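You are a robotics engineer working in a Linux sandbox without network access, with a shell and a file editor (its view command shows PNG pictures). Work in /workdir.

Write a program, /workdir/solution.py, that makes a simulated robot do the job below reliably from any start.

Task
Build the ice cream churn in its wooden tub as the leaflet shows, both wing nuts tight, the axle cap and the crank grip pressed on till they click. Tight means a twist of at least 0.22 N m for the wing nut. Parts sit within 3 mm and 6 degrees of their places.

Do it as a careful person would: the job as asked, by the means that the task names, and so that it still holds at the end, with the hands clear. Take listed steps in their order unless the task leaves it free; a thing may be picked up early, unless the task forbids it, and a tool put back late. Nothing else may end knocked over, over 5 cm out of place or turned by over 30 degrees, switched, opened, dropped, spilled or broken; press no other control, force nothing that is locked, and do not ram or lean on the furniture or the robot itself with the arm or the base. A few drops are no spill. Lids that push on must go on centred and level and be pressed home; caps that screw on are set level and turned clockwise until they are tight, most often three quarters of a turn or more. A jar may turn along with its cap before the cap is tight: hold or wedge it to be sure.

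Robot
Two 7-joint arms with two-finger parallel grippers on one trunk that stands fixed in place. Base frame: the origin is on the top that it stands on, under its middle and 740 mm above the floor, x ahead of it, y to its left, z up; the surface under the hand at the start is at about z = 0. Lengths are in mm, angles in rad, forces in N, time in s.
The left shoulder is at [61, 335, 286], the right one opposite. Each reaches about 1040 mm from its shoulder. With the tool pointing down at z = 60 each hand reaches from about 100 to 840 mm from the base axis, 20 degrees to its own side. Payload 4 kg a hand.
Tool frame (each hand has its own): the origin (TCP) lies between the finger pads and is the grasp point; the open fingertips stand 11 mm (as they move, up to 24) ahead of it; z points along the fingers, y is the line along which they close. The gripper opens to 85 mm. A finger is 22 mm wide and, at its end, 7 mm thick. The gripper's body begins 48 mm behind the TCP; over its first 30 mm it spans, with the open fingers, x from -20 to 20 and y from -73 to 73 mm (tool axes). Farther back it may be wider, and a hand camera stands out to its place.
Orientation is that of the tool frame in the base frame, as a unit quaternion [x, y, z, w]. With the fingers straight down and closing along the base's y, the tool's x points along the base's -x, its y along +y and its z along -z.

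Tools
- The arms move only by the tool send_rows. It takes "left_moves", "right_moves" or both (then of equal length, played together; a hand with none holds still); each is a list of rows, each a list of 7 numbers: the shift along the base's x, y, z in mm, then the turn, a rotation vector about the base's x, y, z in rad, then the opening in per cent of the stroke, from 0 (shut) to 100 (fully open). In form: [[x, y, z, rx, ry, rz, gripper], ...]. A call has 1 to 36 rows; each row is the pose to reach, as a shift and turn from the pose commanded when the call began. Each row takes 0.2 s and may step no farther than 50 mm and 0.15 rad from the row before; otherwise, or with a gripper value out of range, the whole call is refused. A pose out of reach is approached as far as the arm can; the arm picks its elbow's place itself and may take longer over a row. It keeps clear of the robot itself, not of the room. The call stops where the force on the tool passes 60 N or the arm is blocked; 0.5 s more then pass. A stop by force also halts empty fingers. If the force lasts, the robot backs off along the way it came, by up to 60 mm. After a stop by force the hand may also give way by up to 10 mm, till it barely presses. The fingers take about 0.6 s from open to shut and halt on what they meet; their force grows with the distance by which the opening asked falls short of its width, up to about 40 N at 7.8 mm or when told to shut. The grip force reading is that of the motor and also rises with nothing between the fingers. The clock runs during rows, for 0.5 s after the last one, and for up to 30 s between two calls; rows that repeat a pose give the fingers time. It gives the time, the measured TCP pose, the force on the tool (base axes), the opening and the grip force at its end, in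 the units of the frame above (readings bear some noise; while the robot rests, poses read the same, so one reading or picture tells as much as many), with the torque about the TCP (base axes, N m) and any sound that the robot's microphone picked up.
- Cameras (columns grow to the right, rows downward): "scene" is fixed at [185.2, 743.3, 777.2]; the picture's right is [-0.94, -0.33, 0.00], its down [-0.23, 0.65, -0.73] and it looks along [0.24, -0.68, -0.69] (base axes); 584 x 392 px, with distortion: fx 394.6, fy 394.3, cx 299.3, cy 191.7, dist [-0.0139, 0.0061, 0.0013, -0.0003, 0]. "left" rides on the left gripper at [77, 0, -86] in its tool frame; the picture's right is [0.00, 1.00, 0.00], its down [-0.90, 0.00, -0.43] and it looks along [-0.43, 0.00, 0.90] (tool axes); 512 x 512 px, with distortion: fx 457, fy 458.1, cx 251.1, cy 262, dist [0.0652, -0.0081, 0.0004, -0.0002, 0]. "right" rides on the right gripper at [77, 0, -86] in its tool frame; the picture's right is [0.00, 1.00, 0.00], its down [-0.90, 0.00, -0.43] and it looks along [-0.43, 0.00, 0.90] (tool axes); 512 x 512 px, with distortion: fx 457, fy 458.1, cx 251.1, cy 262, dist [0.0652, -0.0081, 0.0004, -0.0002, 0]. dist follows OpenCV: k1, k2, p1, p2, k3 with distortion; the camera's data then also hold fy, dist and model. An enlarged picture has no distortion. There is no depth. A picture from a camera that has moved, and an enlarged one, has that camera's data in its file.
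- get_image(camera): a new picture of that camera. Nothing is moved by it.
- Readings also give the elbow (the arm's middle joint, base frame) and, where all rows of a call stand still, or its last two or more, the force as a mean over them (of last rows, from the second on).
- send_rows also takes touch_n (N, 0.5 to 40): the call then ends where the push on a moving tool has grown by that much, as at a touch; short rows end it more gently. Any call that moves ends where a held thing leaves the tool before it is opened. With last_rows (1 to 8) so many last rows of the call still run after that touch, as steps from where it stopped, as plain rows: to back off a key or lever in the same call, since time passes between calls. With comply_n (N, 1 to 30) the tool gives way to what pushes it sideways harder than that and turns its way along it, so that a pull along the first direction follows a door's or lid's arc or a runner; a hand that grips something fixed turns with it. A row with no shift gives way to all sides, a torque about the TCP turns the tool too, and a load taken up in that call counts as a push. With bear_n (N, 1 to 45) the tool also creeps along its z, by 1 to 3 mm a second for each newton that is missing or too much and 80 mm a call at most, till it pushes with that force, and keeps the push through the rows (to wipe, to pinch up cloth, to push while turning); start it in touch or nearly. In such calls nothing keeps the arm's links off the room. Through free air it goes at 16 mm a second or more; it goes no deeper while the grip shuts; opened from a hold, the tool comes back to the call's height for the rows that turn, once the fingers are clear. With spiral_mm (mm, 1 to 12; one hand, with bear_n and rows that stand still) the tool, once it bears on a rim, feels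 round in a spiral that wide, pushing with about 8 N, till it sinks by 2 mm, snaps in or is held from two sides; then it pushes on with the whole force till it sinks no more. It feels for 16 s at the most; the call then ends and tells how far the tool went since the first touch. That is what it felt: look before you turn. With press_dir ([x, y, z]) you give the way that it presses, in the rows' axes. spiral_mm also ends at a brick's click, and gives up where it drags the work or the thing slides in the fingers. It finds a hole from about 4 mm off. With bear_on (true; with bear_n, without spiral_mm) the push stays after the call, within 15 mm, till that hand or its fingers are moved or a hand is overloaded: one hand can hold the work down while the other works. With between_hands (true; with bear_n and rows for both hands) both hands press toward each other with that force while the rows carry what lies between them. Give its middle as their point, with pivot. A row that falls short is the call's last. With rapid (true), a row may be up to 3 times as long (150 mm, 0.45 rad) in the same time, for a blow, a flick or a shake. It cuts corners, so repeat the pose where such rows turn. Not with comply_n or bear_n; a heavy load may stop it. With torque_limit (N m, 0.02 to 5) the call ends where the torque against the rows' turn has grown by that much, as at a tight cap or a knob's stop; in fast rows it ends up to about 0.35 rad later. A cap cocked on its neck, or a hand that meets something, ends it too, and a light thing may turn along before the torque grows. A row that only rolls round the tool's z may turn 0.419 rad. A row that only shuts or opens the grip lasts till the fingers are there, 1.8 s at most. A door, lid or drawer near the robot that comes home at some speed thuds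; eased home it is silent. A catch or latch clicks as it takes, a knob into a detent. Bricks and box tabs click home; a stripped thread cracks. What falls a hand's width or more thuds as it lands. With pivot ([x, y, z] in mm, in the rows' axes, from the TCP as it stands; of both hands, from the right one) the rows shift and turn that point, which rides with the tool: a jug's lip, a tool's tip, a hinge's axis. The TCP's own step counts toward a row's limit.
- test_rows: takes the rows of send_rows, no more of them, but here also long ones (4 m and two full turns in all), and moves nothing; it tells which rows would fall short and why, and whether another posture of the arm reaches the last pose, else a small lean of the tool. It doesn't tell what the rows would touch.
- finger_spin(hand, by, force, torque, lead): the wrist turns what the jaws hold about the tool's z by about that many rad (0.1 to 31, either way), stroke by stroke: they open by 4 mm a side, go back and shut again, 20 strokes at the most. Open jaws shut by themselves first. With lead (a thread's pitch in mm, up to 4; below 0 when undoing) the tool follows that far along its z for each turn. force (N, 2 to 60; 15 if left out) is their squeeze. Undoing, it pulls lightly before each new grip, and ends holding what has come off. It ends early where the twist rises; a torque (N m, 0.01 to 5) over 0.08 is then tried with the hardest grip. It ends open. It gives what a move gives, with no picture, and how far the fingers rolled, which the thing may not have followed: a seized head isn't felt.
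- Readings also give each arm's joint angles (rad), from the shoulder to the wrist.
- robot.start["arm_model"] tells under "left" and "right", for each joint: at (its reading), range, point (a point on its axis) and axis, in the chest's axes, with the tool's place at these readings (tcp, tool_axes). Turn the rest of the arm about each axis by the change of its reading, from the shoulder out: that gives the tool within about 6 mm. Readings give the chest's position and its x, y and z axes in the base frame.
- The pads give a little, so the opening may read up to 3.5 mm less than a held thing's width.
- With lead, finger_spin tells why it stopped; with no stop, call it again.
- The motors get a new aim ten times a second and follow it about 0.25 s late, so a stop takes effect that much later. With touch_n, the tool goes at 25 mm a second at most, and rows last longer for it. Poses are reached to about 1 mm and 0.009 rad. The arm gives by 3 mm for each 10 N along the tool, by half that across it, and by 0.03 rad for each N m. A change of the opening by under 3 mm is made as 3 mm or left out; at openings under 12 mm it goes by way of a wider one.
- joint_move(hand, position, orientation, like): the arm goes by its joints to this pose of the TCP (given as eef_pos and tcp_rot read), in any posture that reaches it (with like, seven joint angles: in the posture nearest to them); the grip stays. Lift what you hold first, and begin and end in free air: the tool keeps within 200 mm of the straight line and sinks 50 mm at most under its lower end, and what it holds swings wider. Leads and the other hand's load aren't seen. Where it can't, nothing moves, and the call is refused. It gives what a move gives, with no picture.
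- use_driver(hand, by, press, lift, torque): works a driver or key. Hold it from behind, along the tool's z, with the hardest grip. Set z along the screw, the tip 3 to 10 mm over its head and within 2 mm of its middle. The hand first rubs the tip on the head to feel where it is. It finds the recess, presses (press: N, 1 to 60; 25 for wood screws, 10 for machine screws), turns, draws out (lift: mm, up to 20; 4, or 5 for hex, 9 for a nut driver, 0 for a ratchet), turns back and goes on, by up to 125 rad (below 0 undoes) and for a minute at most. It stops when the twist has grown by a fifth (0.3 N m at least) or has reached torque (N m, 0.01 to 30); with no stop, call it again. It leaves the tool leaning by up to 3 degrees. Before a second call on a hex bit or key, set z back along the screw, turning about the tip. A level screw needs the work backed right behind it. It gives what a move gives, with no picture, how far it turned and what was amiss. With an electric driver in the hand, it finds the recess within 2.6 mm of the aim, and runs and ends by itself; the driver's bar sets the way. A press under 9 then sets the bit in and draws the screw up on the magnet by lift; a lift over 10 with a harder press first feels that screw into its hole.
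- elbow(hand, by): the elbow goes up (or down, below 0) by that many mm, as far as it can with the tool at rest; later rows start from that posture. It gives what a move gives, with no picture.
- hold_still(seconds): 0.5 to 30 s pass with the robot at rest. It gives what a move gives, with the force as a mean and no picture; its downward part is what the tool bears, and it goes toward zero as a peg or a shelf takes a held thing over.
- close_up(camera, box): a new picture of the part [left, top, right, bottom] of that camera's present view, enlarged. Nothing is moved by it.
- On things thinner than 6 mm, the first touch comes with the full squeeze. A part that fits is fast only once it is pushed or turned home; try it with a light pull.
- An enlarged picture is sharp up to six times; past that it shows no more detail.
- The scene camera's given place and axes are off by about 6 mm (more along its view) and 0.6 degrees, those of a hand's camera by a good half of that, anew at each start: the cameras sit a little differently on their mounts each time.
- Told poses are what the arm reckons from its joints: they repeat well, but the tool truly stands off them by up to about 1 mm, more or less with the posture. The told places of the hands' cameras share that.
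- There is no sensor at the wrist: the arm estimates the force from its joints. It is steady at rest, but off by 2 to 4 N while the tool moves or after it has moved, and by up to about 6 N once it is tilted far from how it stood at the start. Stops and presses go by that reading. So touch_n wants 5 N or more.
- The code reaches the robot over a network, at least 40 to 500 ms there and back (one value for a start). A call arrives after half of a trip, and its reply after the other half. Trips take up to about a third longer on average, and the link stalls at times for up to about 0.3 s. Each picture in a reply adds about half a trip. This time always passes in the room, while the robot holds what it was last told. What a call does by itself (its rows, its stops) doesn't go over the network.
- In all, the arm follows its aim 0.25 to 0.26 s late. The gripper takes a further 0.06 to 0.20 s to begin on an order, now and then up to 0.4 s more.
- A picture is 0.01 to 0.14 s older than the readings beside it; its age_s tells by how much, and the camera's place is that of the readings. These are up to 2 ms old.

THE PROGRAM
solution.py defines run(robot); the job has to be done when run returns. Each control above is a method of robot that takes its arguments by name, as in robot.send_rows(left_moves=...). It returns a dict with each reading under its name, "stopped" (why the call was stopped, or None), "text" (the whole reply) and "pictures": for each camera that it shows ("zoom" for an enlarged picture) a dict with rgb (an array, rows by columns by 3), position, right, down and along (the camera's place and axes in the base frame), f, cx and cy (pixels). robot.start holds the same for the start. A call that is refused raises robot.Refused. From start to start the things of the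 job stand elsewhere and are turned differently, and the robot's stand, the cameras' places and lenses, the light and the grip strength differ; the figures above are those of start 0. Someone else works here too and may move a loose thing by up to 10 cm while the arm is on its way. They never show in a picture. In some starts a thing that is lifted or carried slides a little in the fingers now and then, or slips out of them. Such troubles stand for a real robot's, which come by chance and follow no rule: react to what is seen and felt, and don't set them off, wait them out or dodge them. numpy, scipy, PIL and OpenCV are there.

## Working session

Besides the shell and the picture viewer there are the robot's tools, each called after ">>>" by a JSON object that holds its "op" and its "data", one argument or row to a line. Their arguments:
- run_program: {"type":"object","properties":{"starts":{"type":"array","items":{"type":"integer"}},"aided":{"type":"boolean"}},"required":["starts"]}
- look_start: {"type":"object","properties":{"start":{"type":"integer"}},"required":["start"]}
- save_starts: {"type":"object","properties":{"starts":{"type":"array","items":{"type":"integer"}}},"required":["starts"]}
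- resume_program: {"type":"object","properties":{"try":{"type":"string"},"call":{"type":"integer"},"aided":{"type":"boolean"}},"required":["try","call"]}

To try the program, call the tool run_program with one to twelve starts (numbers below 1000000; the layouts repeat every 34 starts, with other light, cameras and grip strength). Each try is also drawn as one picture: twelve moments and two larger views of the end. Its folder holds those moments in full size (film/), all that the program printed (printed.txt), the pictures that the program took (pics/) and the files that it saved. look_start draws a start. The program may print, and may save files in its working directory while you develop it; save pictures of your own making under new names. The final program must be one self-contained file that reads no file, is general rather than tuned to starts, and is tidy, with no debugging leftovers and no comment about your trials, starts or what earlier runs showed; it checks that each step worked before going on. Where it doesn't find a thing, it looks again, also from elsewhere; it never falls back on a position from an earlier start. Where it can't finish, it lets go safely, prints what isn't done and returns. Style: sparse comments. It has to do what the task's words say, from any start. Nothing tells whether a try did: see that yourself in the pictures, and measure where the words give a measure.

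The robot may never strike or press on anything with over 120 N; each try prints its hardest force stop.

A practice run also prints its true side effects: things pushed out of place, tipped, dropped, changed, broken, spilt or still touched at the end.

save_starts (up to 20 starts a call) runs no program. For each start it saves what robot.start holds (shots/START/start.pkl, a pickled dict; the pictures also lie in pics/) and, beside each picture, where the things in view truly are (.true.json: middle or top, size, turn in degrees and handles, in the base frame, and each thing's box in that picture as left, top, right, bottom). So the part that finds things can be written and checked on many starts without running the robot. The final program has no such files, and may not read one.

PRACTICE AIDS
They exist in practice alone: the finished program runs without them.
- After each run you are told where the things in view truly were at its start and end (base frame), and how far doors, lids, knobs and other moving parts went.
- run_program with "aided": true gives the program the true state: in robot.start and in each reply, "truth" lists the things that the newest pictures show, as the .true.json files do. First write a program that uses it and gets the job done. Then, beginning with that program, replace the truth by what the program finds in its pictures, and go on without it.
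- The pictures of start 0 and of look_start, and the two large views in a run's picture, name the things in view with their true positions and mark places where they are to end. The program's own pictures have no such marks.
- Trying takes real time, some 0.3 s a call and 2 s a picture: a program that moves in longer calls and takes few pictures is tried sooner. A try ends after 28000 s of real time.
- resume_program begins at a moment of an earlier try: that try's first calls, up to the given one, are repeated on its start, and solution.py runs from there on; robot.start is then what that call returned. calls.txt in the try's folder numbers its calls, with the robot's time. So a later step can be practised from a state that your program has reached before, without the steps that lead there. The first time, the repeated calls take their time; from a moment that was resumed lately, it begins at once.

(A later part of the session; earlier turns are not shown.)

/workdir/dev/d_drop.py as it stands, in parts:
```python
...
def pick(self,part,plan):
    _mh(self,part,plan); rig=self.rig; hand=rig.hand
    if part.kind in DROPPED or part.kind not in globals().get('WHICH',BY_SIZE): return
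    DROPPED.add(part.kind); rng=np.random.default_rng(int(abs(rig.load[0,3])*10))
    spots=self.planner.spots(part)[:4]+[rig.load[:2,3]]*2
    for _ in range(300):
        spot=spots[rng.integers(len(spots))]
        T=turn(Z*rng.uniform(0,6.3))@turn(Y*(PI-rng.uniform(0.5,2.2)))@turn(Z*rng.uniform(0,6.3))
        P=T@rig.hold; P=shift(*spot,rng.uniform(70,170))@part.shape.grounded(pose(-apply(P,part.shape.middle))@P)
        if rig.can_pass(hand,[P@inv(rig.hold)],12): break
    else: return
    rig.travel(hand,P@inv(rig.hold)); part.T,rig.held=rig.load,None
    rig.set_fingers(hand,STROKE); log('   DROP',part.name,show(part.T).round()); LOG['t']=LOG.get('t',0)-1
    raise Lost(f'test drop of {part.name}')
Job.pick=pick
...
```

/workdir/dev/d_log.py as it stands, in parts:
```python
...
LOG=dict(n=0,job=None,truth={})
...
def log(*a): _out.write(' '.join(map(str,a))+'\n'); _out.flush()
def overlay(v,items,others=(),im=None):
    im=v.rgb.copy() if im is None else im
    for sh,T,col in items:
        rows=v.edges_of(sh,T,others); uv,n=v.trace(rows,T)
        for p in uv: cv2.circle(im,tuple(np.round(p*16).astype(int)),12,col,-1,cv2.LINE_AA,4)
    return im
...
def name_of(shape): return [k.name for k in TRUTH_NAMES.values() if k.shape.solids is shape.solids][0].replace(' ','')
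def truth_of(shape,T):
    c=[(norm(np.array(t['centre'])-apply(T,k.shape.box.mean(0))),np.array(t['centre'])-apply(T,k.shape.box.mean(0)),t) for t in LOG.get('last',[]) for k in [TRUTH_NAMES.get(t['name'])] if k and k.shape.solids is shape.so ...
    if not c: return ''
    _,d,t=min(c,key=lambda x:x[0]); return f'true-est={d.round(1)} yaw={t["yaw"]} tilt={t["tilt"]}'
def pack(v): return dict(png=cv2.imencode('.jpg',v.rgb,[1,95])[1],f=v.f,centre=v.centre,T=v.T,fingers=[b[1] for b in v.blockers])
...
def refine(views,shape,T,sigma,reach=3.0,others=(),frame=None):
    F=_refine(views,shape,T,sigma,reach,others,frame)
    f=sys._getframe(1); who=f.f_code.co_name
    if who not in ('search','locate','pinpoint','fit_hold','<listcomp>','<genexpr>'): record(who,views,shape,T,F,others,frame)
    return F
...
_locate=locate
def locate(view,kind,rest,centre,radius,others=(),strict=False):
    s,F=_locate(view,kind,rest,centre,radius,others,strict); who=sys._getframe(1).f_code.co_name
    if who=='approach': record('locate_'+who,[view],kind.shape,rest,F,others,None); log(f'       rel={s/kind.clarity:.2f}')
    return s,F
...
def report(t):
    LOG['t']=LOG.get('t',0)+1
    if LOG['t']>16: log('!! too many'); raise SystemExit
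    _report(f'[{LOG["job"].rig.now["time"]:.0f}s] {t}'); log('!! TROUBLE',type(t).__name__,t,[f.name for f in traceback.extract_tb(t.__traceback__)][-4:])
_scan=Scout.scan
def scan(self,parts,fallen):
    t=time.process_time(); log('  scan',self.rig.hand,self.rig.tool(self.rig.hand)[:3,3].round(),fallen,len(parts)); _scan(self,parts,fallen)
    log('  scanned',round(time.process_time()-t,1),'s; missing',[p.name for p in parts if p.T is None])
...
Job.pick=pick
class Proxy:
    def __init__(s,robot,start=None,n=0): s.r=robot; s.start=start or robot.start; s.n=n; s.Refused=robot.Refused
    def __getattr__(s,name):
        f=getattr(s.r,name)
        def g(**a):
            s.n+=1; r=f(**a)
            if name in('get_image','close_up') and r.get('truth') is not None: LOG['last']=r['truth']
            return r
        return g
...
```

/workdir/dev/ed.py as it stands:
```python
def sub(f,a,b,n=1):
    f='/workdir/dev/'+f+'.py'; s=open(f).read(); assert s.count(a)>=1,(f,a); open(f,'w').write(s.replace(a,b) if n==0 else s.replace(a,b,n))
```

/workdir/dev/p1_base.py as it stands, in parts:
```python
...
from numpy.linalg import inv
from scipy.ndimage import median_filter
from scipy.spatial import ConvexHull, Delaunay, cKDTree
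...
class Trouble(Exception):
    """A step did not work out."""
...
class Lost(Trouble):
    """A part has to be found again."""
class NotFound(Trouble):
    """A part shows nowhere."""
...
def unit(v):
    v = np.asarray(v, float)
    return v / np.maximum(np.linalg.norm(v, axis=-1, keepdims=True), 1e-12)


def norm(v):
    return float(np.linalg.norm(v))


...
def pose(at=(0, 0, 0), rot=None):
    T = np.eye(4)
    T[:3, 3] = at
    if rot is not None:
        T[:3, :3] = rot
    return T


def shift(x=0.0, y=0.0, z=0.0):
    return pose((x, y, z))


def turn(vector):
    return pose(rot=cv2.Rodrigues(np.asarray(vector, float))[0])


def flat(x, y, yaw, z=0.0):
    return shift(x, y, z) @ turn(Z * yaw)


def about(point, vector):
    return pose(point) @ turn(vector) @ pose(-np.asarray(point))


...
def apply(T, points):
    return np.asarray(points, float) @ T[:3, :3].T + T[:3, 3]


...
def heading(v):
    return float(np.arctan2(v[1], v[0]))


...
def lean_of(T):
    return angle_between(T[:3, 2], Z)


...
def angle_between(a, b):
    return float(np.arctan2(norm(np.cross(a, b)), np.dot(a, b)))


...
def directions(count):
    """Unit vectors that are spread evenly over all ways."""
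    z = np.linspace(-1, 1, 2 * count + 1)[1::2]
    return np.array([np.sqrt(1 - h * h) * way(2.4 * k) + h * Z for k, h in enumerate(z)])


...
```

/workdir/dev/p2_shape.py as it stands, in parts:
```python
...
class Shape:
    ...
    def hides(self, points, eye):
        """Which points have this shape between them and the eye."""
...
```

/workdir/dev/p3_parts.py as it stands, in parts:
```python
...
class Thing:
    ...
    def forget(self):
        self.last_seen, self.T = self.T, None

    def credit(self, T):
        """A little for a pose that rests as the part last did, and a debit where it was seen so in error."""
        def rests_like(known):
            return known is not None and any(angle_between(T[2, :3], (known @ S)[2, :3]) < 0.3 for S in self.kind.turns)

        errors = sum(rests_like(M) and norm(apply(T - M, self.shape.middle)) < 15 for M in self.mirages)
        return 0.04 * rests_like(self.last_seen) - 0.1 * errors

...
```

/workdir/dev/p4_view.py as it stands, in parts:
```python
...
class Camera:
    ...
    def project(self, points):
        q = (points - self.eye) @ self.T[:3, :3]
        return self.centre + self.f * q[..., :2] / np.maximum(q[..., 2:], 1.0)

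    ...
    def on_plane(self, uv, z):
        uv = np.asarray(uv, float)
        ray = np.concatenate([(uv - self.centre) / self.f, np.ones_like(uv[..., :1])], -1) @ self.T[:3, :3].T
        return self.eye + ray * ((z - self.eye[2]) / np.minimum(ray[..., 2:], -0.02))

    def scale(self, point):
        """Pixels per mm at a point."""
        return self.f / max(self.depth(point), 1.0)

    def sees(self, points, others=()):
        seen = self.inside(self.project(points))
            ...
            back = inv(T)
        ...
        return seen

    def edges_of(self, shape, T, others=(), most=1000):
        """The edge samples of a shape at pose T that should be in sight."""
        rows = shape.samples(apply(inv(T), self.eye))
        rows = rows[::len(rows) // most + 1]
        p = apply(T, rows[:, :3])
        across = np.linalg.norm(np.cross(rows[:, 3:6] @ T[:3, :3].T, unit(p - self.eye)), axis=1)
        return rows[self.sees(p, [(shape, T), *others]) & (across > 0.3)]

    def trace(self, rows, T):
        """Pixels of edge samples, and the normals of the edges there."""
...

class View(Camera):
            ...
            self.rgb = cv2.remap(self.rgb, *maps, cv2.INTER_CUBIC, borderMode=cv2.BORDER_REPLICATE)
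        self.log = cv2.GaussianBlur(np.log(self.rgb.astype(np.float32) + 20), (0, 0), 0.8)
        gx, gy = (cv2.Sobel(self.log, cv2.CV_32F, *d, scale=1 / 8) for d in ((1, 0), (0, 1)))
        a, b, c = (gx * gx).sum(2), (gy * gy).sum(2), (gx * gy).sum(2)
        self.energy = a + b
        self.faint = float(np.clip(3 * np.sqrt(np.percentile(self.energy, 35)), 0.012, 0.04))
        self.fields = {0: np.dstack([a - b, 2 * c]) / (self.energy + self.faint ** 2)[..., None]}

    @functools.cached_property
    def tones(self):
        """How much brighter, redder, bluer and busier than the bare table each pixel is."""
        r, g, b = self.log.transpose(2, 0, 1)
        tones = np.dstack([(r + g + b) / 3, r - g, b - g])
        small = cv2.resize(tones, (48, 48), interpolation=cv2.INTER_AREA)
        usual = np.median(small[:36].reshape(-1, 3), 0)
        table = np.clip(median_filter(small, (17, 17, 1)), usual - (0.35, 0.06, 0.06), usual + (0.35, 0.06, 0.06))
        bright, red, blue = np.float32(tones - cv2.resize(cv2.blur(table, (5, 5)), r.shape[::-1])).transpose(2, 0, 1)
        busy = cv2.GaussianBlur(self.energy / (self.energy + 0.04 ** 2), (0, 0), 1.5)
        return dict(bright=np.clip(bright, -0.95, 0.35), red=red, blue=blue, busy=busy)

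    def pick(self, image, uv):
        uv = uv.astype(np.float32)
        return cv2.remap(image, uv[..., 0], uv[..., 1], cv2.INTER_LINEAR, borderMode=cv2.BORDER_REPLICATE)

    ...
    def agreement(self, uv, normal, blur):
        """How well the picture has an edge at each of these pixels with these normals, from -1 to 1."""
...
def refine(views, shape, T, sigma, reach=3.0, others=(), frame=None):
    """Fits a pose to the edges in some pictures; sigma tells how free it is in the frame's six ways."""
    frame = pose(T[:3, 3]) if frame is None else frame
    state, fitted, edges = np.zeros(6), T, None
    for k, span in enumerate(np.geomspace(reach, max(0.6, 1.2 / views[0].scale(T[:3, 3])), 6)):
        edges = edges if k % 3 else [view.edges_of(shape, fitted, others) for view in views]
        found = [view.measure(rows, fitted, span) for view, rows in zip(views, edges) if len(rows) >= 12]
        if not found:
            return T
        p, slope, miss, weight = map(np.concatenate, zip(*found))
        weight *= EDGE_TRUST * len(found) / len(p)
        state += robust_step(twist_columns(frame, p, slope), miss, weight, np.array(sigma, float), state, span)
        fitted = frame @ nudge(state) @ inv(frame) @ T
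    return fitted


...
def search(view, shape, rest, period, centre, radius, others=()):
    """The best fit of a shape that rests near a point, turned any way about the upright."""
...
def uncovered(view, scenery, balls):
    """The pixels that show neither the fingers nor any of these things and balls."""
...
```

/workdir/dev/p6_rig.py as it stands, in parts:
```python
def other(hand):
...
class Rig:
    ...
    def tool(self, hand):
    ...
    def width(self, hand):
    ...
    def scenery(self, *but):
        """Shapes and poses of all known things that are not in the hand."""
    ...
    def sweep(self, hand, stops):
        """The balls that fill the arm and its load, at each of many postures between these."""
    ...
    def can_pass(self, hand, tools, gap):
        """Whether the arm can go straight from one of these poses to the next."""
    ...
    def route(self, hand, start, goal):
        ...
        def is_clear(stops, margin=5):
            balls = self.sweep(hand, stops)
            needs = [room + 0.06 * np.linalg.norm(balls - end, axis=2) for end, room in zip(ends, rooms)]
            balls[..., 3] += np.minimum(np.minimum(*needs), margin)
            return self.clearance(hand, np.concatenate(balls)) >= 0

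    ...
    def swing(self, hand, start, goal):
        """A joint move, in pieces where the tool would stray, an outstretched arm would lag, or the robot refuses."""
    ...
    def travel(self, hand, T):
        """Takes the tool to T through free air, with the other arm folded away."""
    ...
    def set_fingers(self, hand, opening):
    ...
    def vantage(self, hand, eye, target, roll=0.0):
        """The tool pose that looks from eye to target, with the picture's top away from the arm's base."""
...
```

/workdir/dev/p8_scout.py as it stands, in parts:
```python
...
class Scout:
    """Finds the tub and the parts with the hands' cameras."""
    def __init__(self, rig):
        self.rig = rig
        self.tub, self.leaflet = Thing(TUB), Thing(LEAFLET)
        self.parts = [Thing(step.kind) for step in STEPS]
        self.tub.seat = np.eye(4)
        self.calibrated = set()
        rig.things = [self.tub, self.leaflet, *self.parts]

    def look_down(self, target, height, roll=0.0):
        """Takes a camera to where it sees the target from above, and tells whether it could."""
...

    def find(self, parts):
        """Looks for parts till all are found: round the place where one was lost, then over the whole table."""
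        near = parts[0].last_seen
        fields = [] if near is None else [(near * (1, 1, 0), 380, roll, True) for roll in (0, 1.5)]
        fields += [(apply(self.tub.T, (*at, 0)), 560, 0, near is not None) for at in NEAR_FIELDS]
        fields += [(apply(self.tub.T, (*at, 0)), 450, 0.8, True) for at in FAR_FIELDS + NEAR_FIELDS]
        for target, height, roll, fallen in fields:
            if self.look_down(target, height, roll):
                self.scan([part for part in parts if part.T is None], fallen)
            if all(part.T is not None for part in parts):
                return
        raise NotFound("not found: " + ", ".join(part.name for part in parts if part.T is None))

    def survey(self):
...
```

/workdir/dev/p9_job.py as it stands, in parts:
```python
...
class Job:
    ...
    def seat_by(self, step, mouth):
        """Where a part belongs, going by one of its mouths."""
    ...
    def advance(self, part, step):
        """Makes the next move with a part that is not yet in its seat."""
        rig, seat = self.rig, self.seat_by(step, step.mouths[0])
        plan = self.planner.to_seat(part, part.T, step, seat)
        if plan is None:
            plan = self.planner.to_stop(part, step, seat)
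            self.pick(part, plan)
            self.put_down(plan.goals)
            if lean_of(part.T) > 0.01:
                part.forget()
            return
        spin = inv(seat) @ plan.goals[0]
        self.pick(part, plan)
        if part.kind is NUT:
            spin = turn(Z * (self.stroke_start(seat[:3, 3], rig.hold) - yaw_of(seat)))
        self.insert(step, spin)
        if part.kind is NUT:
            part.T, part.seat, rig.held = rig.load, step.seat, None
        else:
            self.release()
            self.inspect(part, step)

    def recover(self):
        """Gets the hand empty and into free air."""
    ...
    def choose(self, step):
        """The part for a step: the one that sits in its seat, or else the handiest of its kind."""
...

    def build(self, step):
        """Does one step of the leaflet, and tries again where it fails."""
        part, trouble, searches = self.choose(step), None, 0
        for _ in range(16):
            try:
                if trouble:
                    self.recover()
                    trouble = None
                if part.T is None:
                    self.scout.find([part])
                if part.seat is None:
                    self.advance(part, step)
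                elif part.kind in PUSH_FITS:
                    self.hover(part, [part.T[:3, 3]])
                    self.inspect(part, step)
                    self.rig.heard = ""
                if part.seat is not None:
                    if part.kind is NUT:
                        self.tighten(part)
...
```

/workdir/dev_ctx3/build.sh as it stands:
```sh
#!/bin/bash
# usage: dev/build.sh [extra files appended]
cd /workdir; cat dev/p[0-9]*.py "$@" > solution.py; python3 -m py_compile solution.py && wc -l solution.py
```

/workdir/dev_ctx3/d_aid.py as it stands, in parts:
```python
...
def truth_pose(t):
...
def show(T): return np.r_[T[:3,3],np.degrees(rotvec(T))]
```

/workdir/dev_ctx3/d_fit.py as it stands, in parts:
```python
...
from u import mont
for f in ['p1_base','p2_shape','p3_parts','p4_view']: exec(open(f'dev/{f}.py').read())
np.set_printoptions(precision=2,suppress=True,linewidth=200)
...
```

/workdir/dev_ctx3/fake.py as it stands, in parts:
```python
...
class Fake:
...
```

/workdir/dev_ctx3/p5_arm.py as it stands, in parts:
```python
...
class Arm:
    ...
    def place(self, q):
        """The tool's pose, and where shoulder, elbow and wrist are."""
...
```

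```bash
cd /workdir; cat > /tmp/e.py <<'EOF'
from ed import sub
sub('p6_rig','needs = [room + 0.06 * np.linalg.norm','needs = [room + (margin - 5) / 150 * np.linalg.norm')
sub('p1_base','from scipy.ndimage import median_filter','from scipy.ndimage import gaussian_filter, median_filter')
sub('p4_view','''    def pick(self, image, uv):''','''    def as_seen_by(self, other, image, z):
        """An image that goes with this picture, brought to another that was taken from about the same place."""
        pixels = np.dstack(np.meshgrid(*map(np.arange, other.size)))
        return self.pick(image, self.project(other.on_plane(pixels, z)))

    def changes(self, earlier):
        """How surely each pixel shows something else than in an earlier picture, from 0 to 1."""
        old, new, near = earlier.as_seen_by(self, earlier.log, 120), self.log, np.ones((3, 3))
        old += np.median(new - old, (0, 1))
        beyond = [np.maximum(a - cv2.dilate(b, near), cv2.erode(b, near) - a) for a, b in ((old, new), (new, old))]
        size = (np.maximum(np.maximum(*beyond), 0) ** 2).sum(2)
        return size / (size + 0.15 ** 2)

    def heed(self, mask):
        """From now on, only edges within this mask count."""
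        self.fields = {0: self.fields[0] * cv2.dilate(mask, np.ones((7, 7)))[..., None]}

    def pick(self, image, uv):''')
sub('p4_view','''

EDGE_TRUST''','''

def marked_place(views, masks, centre, reach, size, others):
    """The point near a centre that the masks of several pictures mark most as holding a thing of this size."""
    grid = np.mgrid[-reach:reach + 1:8, -reach:reach + 1:8, 4:230:8].transpose(1, 2, 3, 0) + centre * (1, 1, 0)
    marks = np.array([view.pick(mask, view.project(grid.reshape(len(grid), -1, 3))) for view, mask in zip(views, masks)])
    marks = marks.reshape(-1, *grid.shape[:3])
    marked, votes = marks.max(0) > 0.5, np.zeros(grid.shape[:3])
    for view, mark in zip(views, marks):
        votes[marked] += (2 * mark[marked] - 1) * view.sees(grid[marked], others)
    votes = gaussian_filter(np.maximum(votes, 0) ** 2, size / 20, mode="constant")
    return grid.reshape(-1, 3)[votes.argmax()]


def sightings(view, kind, centre):
    """Poses near a point, turned in any way, that match the edges of one picture; the best come first."""
    shape, sight, found = kind.shape, unit(centre - view.eye), []
    step = shape.extent / 14
    span = np.arange(-8, 9) * step * view.scale(centre) * (1 + 6 / shape.extent)
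    shifts = np.array([p for p in itertools.product(span, span) if norm(p) <= span[-1]])
    facings = [f for f in directions(300) if heading(f) % (2 * PI) < kind.period]
    for facing in facings or [turn(Y * a)[:3, 2] for a in np.linspace(0.01, 3.13, 24)]:
        T = pose(centre) @ turn(swing(facing, sight)) @ pose(-shape.middle)
        rows = view.edges_of(shape, T, alone=True)
        few, best = rows[::len(rows) // 100 + 1], (0.0, None, None)
        for P in (about(centre, sight * roll) @ T for roll in np.arange(0, 2 * PI, 0.12) if len(rows)):
            uv, normal = view.trace(few, P)
            scores = view.agreement(uv + shifts[:, None], normal, 0.6 * (span[1] - span[0])).mean(1) * len(rows) ** 0.5
            best = max(best, (scores.max(), P, shifts[scores.argmax()]), key=lambda f: f[0])
        if best[0] > 0:
            found.append((best[0], pose(view.T[:3, :2] @ best[2] / view.scale(centre)) @ best[1]))
    return [T for _, T in sorted(found, key=lambda f: -f[0])]


def evidence(views, shape, T, others, slack=0.3):
    """The sum of the agreement of a shape's edges with several pictures, and the count of those edges."""
    traces = [(view, *view.trace(rows, T)) for view in views if len(rows := view.edges_of(shape, T, others))]
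    agrees = [view.agreement(uv[None], normal, slack * view.scale(T[:3, 3]))[0] for view, uv, normal in traces]
    return sum(a.sum() for a in agrees), sum(map(len, agrees))


def fit_anyhow(views, kind, centre, guesses, others):
    """Poses of a part that may lie in any way near a point, each with its rank and its score; the best come first."""
    shape = kind.shape

    def rank(T, slack=0.3):
        total, count = evidence(views, shape, T, others, slack)
        return total / (count + 20) ** 0.5

    def fitted(T):
        for reach in (2 + shape.extent / 15, 2.0):
            T = refine(views, shape, T, (20, 20, 20, 0.3, 0.3, 0.3), reach, others, pose(apply(T, shape.middle)))
        return T

    poses = sorted(guesses, key=lambda T: -rank(T, 1.5))[:4]
    for view in views:
        for T in sightings(view, kind, centre)[:6]:
            slides = np.outer(np.linspace(-1, 1, 21), unit(apply(T, shape.middle) - view.eye)) * (20 + shape.extent / 4)
            edges = [(v, rows) for v in views if len(rows := v.edges_of(shape, T, most=150, alone=True))]
            scores = sum(v.agreement(v.project(apply(T, rows[:, :3]) + slides[:, None]), v.trace(rows, T)[1],
                                     shape.extent / 20 * v.scale(centre)).mean(1) for v, rows in edges)
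            poses.append(pose(slides[np.argmax(scores)]) @ T)
    poses = sorted(map(fitted, poses), key=lambda T: -rank(T))
    poses = sorted(poses + [fitted(poses[0] @ guise) for guise in kind.guises], key=lambda T: -rank(T))
    return [(rank(T), np.divide(*np.add(evidence(views, shape, T, others), (0, 20))), T) for T in poses]


EDGE_TRUST''')
sub('p4_view','''    def edges_of(self, shape, T, others=(), most=1000):
        """The edge samples of a shape at pose T that should be in sight."""''','''    def edges_of(self, shape, T, others=(), most=1000, alone=False):
        """The edge samples of a shape at pose T that should be in sight, or would be if it were alone."""''')
sub('p4_view','''        return rows[self.sees(p, [(shape, T), *others]) & (across > 0.3)]''','''        seen = ~shape.hides(rows[:, :3], apply(inv(T), self.eye)) if alone else self.sees(p, [(shape, T), *others])
        return rows[seen & (across > 0.3)]''')
sub('p2_shape','''    @functools.cached_property
    def hull(self):''','''    @functools.cached_property
    def extent(self):
        return np.linalg.norm(self.sparse - self.middle, axis=1).max()

    @functools.cached_property
    def hull(self):''')
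sub('p8_scout','''    def find(self, parts):
        """Looks for parts till all are found: round the place where one was lost, then over the whole table."""
        near = parts[0].last_seen
        fields = [] if near is None else [(near * (1, 1, 0), 380, roll, True) for roll in (0, 1.5)]
        fields += [(apply(self.tub.T, (*at, 0)), 560, 0, near is not None) for at in NEAR_FIELDS]
        fields += [(apply(self.tub.T, (*at, 0)), 450, 0.8, True) for at in FAR_FIELDS + NEAR_FIELDS]
        for target, height, roll, fallen in fields:
            if self.look_down(target, height, roll):
                self.scan([part for part in parts if part.T is None], fallen)
            if all(part.T is not None for part in parts):
                return
        raise NotFound("not found: " + ", ".join(part.name for part in parts if part.T is None))
''','''    def sweep(self, parts, fields):
        """Scans these fields of the table till all the parts are found, and tells whether they are."""
        for target, height, roll in fields:
            if self.look_down(target, height, roll):
                self.scan([part for part in parts if part.T is None])
            if all(part.T is not None for part in parts):
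                return True
        return False

    def find(self, parts):
        fields = [(apply(self.tub.T, (*at, 0)), 560, 0) for at in NEAR_FIELDS]
        fields += [(apply(self.tub.T, (*at, 0)), 450, 0.8) for at in FAR_FIELDS + NEAR_FIELDS]
        if not self.sweep(parts, fields):
            raise NotFound("not found: " + ", ".join(part.name for part in parts if part.T is None))

    def outlooks(self, centre, height):
        """Tool poses from which the camera sees a point from three sides."""
        rig, hand, poses = self.rig, self.rig.hand, []
        inward = heading(rig.arms[hand].root[:3, 3] - centre)
        for side in (0, 2.1, -2.1):
            eyes = (centre + height * (Z + 0.28 * way(inward + side) + back * way(inward)) for back in np.arange(0, 0.9, 0.1))
            tools = (rig.vantage(hand, eye, centre - 0.08 * height * unit(rig.arms[hand].root[:3, 3] * (1, 1, 0) - centre * (1, 1, 0)) * -1) for eye in eyes)
            poses += itertools.islice((T for T in tools if rig.can_pass(hand, [T], 20)), 1)
        return poses

    def look_from(self, hand, tool, around=None):
        self.rig.travel(hand, tool)
        return self.rig.view(hand, around)

    def memorise(self):
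        """Takes pictures of the churn as it is, against which a part will show that falls on it."""
        rig = self.rig
        rig.set_fingers(rig.hand, STROKE)
        tools = self.outlooks(apply(self.tub.T, (0, 0, 110)), 380)
        loose = [(part.shape, part.T) for part in self.parts if part.seat is None and part.T is not None]
        self.memory = rig.hand, tools, [self.look_from(rig.hand, T) for T in tools], loose

    def search_churn(self, part, guesses):
        """Looks for a part on, in or against the churn, where it differs from the pictures that were kept of it."""
        rig, (hand, tools, earlier, loose) = self.rig, self.memory
        rig.set_fingers(hand, STROKE)
        views = [self.look_from(hand, T) for T in tools]
        masks = [view.changes(old) * uncovered(view, loose, np.zeros((0, 4))) for view, old in zip(views, earlier)]
        return self.fit_marked(part, hand, tools, views, masks, self.tub.T[:3, 3], 200, guesses)

    def fit_marked(self, part, hand, tools, views, masks, centre, reach, guesses=()):
        """Finds a part, however it lies, at the place that is marked in the pictures from these tool poses."""
        rig, shape = self.rig, part.shape
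        others = rig.scenery()
        centre = marked_place(views, masks, centre, reach, shape.extent, others)
        around = centre + (1.1 * shape.extent + 12) * directions(30)
        close = [self.look_from(hand, T, around) for T in tools[::-1]][::-1]
        for near, view, mask in zip(close, views, masks):
            near.heed(view.as_seen_by(near, mask, centre[2]))
        _, score, T = fit_anyhow(close, part.kind, centre, guesses, others)[0]
        if score + part.credit(T) > 0.5 * part.kind.clarity:
            part.T = T
        return part.T is not None

    def find_again(self, part, guesses):
        """Looks for a part round the place where it was lost, on the churn, and then over the whole table."""
        near = apply(part.last_seen, part.shape.middle) * (1, 1, 0)
        searches = [lambda: self.sweep([part], [(near, 380, 0), (near, 380, 1.5)]), lambda: self.search_churn(part, guesses)]
        if not any(search() for search in searches[::1 if norm(near - self.tub.T[:3, 3]) > 150 else -1]):
            self.find([part])
''')
sub('p8_scout','''            tools = (rig.vantage(hand, eye, centre - 0.08 * height * unit(rig.arms[hand].root[:3, 3] * (1, 1, 0) - centre * (1, 1, 0)) * -1) for eye in eyes)
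''','''            tools = (rig.vantage(hand, eye, centre + 0.08 * height * way(inward)) for eye in eyes)
''')
sub('p8_scout','''        self.calibrated = set()
''','''        self.calibrated = set()
        self.memory = None
''')
sub('p9_job','''                if part.T is None:
                    self.scout.find([part])
''','''                if part.T is None:
                    self.scout.find_again(part, self.guesses(step))
''')
sub('p9_job','''        part, trouble, searches = self.choose(step), None, 0
''','''        part, trouble, searches = self.choose(step), None, 0
        self.scout.memorise()
''')
sub('p9_job','''    def build(self, step):''','''    def guesses(self, step):
        """Poses in which a part may have come to rest in its seat or on the way down to it."""
        seat, period = self.seat_by(step, step.mouths[0]), step.kind.period
        rises = sorted({0, 3, 6, *(mouth.entry - step.seat[2, 3] for mouth in step.mouths)})
        return [seat @ flat(0, 0, yaw, rise) for rise in rises for yaw in np.arange(0, period or 0.1, PI / 24)]

    def build(self, step):''')
sub('p9_job','''            if lean_of(part.T) > 0.01:
                part.forget()''','''            if lean_of(part.T) > 0.01 or part.last_seen is not None:
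                part.forget()''')
sub('d_log','''def scan(self,parts,fallen):
    t=time.process_time(); log('  scan',self.rig.hand,self.rig.tool(self.rig.hand)[:3,3].round(),fallen,len(parts)); _scan(self,parts,fallen)''','''def scan(self,parts):
    t=time.process_time(); log('  scan',self.rig.hand,self.rig.tool(self.rig.hand)[:3,3].round(),len(parts)); _scan(self,parts)''')
sub('d_log','def locate(view,kind,rest,centre,radius,others=(),strict=False):\n    s,F=_locate(view,kind,rest,centre,radius,others,strict)','def locate(view,kind,rest,centre,radius,others=(),**k):\n    s,F=_locate(view,kind,rest,centre,radius,others,**k)')
sub('d_log',"('search','locate','pinpoint','fit_hold',","('search','locate','pinpoint','fit_hold','fitted',")
sub('d_log','''class Proxy:''','''_fm=Scout.fit_marked
def packl(v): return dict(pack(v),png=cv2.imencode('.png',v.rgb)[1])
def fit_marked(self,part,hand,tools,views,masks,centre,reach,guesses=()):
    t=time.process_time(); LOG['fa']=None; truth=LOG.get('last')
    ok=_fm(self,part,hand,tools,views,masks,centre,reach,guesses); close,c,res,others=LOG['fa']; LOG['n']+=1; T=res[0][2]
    log(f'   [{LOG["n"]}] fit_marked {part.name} ok={ok} seed={c.round()} rank={res[0][0]:.1f} rel={res[0][1]/part.kind.clarity:.2f} at {show(T).round(1)} lean={np.degrees(lean_of(T)):.0f}',truth_of(part.shape,T),f'{time.process_time()-t:.0f}s')
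    cv2.imwrite(f'fm{LOG["n"]:03d}.jpg',np.vstack([np.hstack([overlay(v,[(part.shape,T,(0,255,0))],others) for v in close]),np.hstack([np.uint8(v.rgb*(0.3+0.7*m[...,None])) for v,m in zip(views,masks)])])[...,::-1])
    pickle.dump(dict(name=name_of(part.shape),views=list(map(packl,views)),earlier=list(map(packl,self.memory[2])),loose=[(name_of(s),P) for s,P in self.memory[3]],close=list(map(packl,close)),centre=centre,reach=reach,seed=c,guesses=list(guesses),last=part.last_seen,F=T,truth=truth,truth2=LOG.get('last'),others=[(name_of(s),P) for s,P in others],ground=self.tub.T),open(f'fm{LOG["n"]:03d}.pkl','wb'))
    return ok
Scout.fit_marked=fit_marked
_fa=fit_anyhow
def fit_anyhow(views,kind,centre,guesses,others):
    res=_fa(views,kind,centre,guesses,others); LOG['fa']=views,centre,res,others; return res
class Proxy:''')
EOF
cd dev; PYTHONPATH=. python3 /tmp/e.py; cat > d_slip.py <<'EOF'

# ---- dev: lets each part fall once at a random moment of its way to the seat, to practise recovery
DROPPED=set(); SL=dict(left=None)
_ins=Job.insert
def insert(self,step,spin):
    rng=SL.setdefault('rng',np.random.default_rng(int(abs(self.tub.T[0,3])*1000)+globals().get('SEED',0)))
    if id(step) not in DROPPED and step.kind in globals().get('WHICH',BY_SIZE) and rng.random()<globals().get('RATE',0.6):
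        SL['left']=rng.choice(['way','way','look','over','mouth']); SL['step']=step
    DROPPED.add(id(step))
    try: return _ins(self,step,spin)
    finally: SL['left']=None
Job.insert=insert
def let_fall(rig):
    part,hand=rig.held,rig.hand; how=SL['left']; SL['left']=None
    part.T,rig.held=rig.load,None
    rig.set_fingers(hand,min(rig.width(hand)+6,STROKE)); log('   DROP',part.name,how,show(inv(LOG['job'].tub.T)@part.T).round()); LOG['t']=LOG.get('t',0)-1
    raise Lost(f'test drop of {part.name} ({how})')
_sw=Rig.swing
def swing_(self,hand,start,goal):
    if SL['left']=='way' and self.held:
        qs=np.linspace(start,goal,40)[2:]; d=np.array([norm((apply(self.arms[hand].place(q)[0]@self.hold,self.held.shape.middle)-LOG['job'].tub.T[:3,3])[:2]) for q in qs])
        if (d<150).any():
            SL['left']='x'; _sw(self,hand,start,qs[SL['rng'].choice(np.flatnonzero(d<150))]); SL['left']='way'; let_fall(self)
    return _sw(self,hand,start,goal)
Rig.swing=swing_
_tc=Job.track_churn
def track_churn(self):
    _tc(self)
    if SL['left'] in('look','way'): let_fall(self.rig)
Job.track_churn=track_churn
_en=Job.enter
def enter(self,step,mouth,spin):
    if SL['left']=='over': let_fall(self.rig)
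    _en(self,step,mouth,spin)
    if SL['left']=='mouth': let_fall(self.rig)
Job.enter=enter
_b2=Job.build
def build(self,step):
    LOG['t']=11
    try: _b2(self,step)
    except (Trouble,SystemExit) as t:
        print('FAILED',step.kind.name); log('FAILED',step.kind.name); LOG['t']=0
        if step.kind not in (NUT,BUSH,SMALL_GEAR,CAP,BLOCK,COVER): raise Trouble('stop')
        self.recover()
        for p in self.scout.parts:
            if p.kind is step.kind and p.seat is None and (p.last_seen is not None or p.T is None): self.scout.parts.remove(p); break
Job.build=build
def find(self,parts,_f=Scout.find):
    if len(parts)>1: return _f(self,parts)
    if not self.sweep(parts,[(apply(self.tub.T,(*at,0)),560,0) for at in NEAR_FIELDS]): raise SystemExit
Scout.find=find
_rep2=report
def report(t):
    if 'test drop' in str(t): log('!! TROUBLE',t)
    else: _rep2(t)
EOF
cd ..; dev/build.sh dev/d_aid.py dev/d_log.py dev/d_slip.py; python3 -m pyflakes solution.py 2>/dev/null | grep -v redefin | head; cat dev/fake.py | head -60
```

```text
2479 solution.py
import pickle, numpy as np, sys
sys.path.insert(0,'dev')
from layout import truth
class Fake:
    class Refused(Exception): pass
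    def __init__(s,n,M):
        s.M=M; s.start=pickle.load(open(f'shots/{n}/start.pkl','rb')); s.start['truth']=truth(n); s.now=dict(s.start); s.arms={h:M.Arm(h,s.start) for h in M.HANDS}; s.moves=[]
    def put(s,hand,q):
        T=s.arms[hand].place(np.array(q))[0]
        s.now.update({hand+'_joint angles':list(q),hand+'_eef_pos':T[:3,3],hand+'_tcp_rot':s.M.Rotation.from_matrix(T[:3,:3]).as_quat()})
    def joint_move(s,hand,position,orientation,like):
        s.moves.append((hand,np.array(s.now[hand+'_joint angles']),np.array(like)))
        s.now['time']+=1+3*abs(np.array(like)-s.now[hand+'_joint angles']).max(); s.put(hand,like); return dict(s.now)
    def get_image(s,camera): return s.start
```

```bash
cd /workdir; cat dev/d_rec.py; cat > /tmp/t.py <<'EOF'
exec(open('/workdir/dev/d_rec.py').read())
import types
from fake import Fake
M=types.SimpleNamespace(**globals())
for n in range(34):
    robot=Fake(n,M); job=Job(robot); rig=job.rig
    for t in robot.start['truth']:
        k,T=truth_pose(t)
        if k in(TUB,LEAFLET): [x for x in rig.things if x.kind is k][0].T=T
    rig.wall=job.tub.T@shift(0,500,0); out=[]
    for h in HANDS:
        rig.hand=h; c=apply(job.tub.T,(0,0,110)); P=job.scout.outlooks(c,380)
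        E=[(T@rig.mount[h])[:3,3]-c for T in P]
        out.append(f'{h[0]}{len(P)} '+' '.join(f'{np.degrees(angle_between(e,Z)):.0f}' for e in E)+' base '+' '.join(f'{np.degrees(angle_between(a,b)):.0f}' for a,b in itertools.combinations(E,2)))
    print(n,*out,sep=' | ')
EOF
python3 /tmp/t.py 2>&1 | tail -36
```

```text
import os; os.chdir('/workdir'); exec(open('dev/d_data.py').read())
KINDS={k.name.replace(' ',''):k for k in TRUTH_NAMES.values()}
def unpack(p): return View(dict(rgb=cv2.imdecode(p['png'],1),f=p['f'],cx=p['centre'][0],cy=p['centre'][1]),p['T'],[(FINGER,T) for T in p['fingers']])
def records(pats,who=None,name=None):
    for pat in pats:
      for f in sorted(glob.glob(f'runs/{pat}*/dbg*.jpg')):
        b=os.path.basename(f)[7:-4]; w,n=b.rsplit('_',1)
        if (who and w not in who) or (name and n not in name): continue
        r=pickle.load(open(f[:f.rindex('dbg')+6]+'.pkl','rb')); r['f']=f[5:f.rindex('dbg')+6]; k=r['kind']=KINDS[r['name']]
        c=[np.array(t['centre'])-apply(r['F'],k.shape.box.mean(0)) for t in r['truth'] or [] if TRUTH_NAMES.get(t['name']) is k]
        r['err']=min(c,key=norm) if c else np.full(3,999.); r['others']=[(KINDS[n].shape,T) for n,T in r['others']]
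        yield r
0 | l3 16 16 16 base 27 27 27 | r3 16 16 16 base 27 27 27
1 | l3 16 16 16 base 27 27 27 | r3 16 16 16 base 27 27 27
2 | l2 16 16 base 27 | r3 16 16 16 base 27 27 27
3 | l3 16 16 16 base 27 27 27 | r3 16 16 16 base 27 27 27
4 | l2 16 16 base 27 | r3 16 16 16 base 27 27 27
5 | l3 16 16 16 base 27 27 27 | r3 16 16 16 base 27 27 27
6 | l3 16 16 16 base 27 27 27 | r2 16 16 base 27
7 | l3 16 16 16 base 27 27 27 | r3 16 16 16 base 27 27 27
8 | l3 16 16 16 base 27 27 27 | r3 16 16 16 base 27 27 27
9 | l3 16 16 16 base 27 27 27 | r2 16 16 base 27
10 | l3 16 16 16 base 27 27 27 | r3 16 16 16 base 27 27 27
11 | l2 16 16 base 27 | r3 16 16 16 base 27 27 27
12 | l2 16 16 base 27 | r3 16 16 16 base 27 27 27
13 | l3 16 16 16 base 27 27 27 | r2 16 16 base 27
14 | l3 16 16 16 base 27 27 27 | r3 16 16 16 base 27 27 27
15 | l2 16 16 base 27 | r3 16 16 16 base 27 27 27
16 | l3 16 16 16 base 27 27 27 | r2 16 16 base 27
17 | l3 16 16 16 base 27 27 27 | r3 16 16 16 base 27 27 27
18 | l3 16 16 16 base 27 27 27 | r3 16 16 16 base 27 27 27
19 | l3 16 16 16 base 27 27 27 | r3 16 16 16 base 27 27 27
20 | l3 16 16 16 base 27 27 27 | r3 16 16 16 base 27 27 27
21 | l3 16 16 16 base 27 27 27 | r2 16 16 base 27
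22 | l3 16 16 16 base 27 27 27 | r2 16 16 base 27
23 | l3 16 16 16 base 27 27 27 | r3 16 16 16 base 27 27 27
24 | l3 16 16 16 base 27 27 27 | r3 16 16 16 base 27 27 27
25 | l3 16 16 16 base 27 27 27 | r2 16 16 base 27
26 | l3 16 16 16 base 27 27 27 | r2 16 16 base 27
27 | l2 16 16 base 27 | r3 16 16 16 base 27 27 27
28 | l3 16 16 16 base 27 27 27 | r2 16 16 base 27
29 | l3 16 16 16 base 27 27 27 | r2 16 16 base 27
30 | l2 16 16 base 27 | r3 16 16 16 base 27 27 27
31 | l2 16 16 base 27 | r3 16 16 16 base 27 27 27
32 | l3 16 16 16 base 27 27 27 | r2 16 16 base 27
33 | l3 16 16 16 base 27 27 27 | r3 16 16 16 base 27 27 27
```

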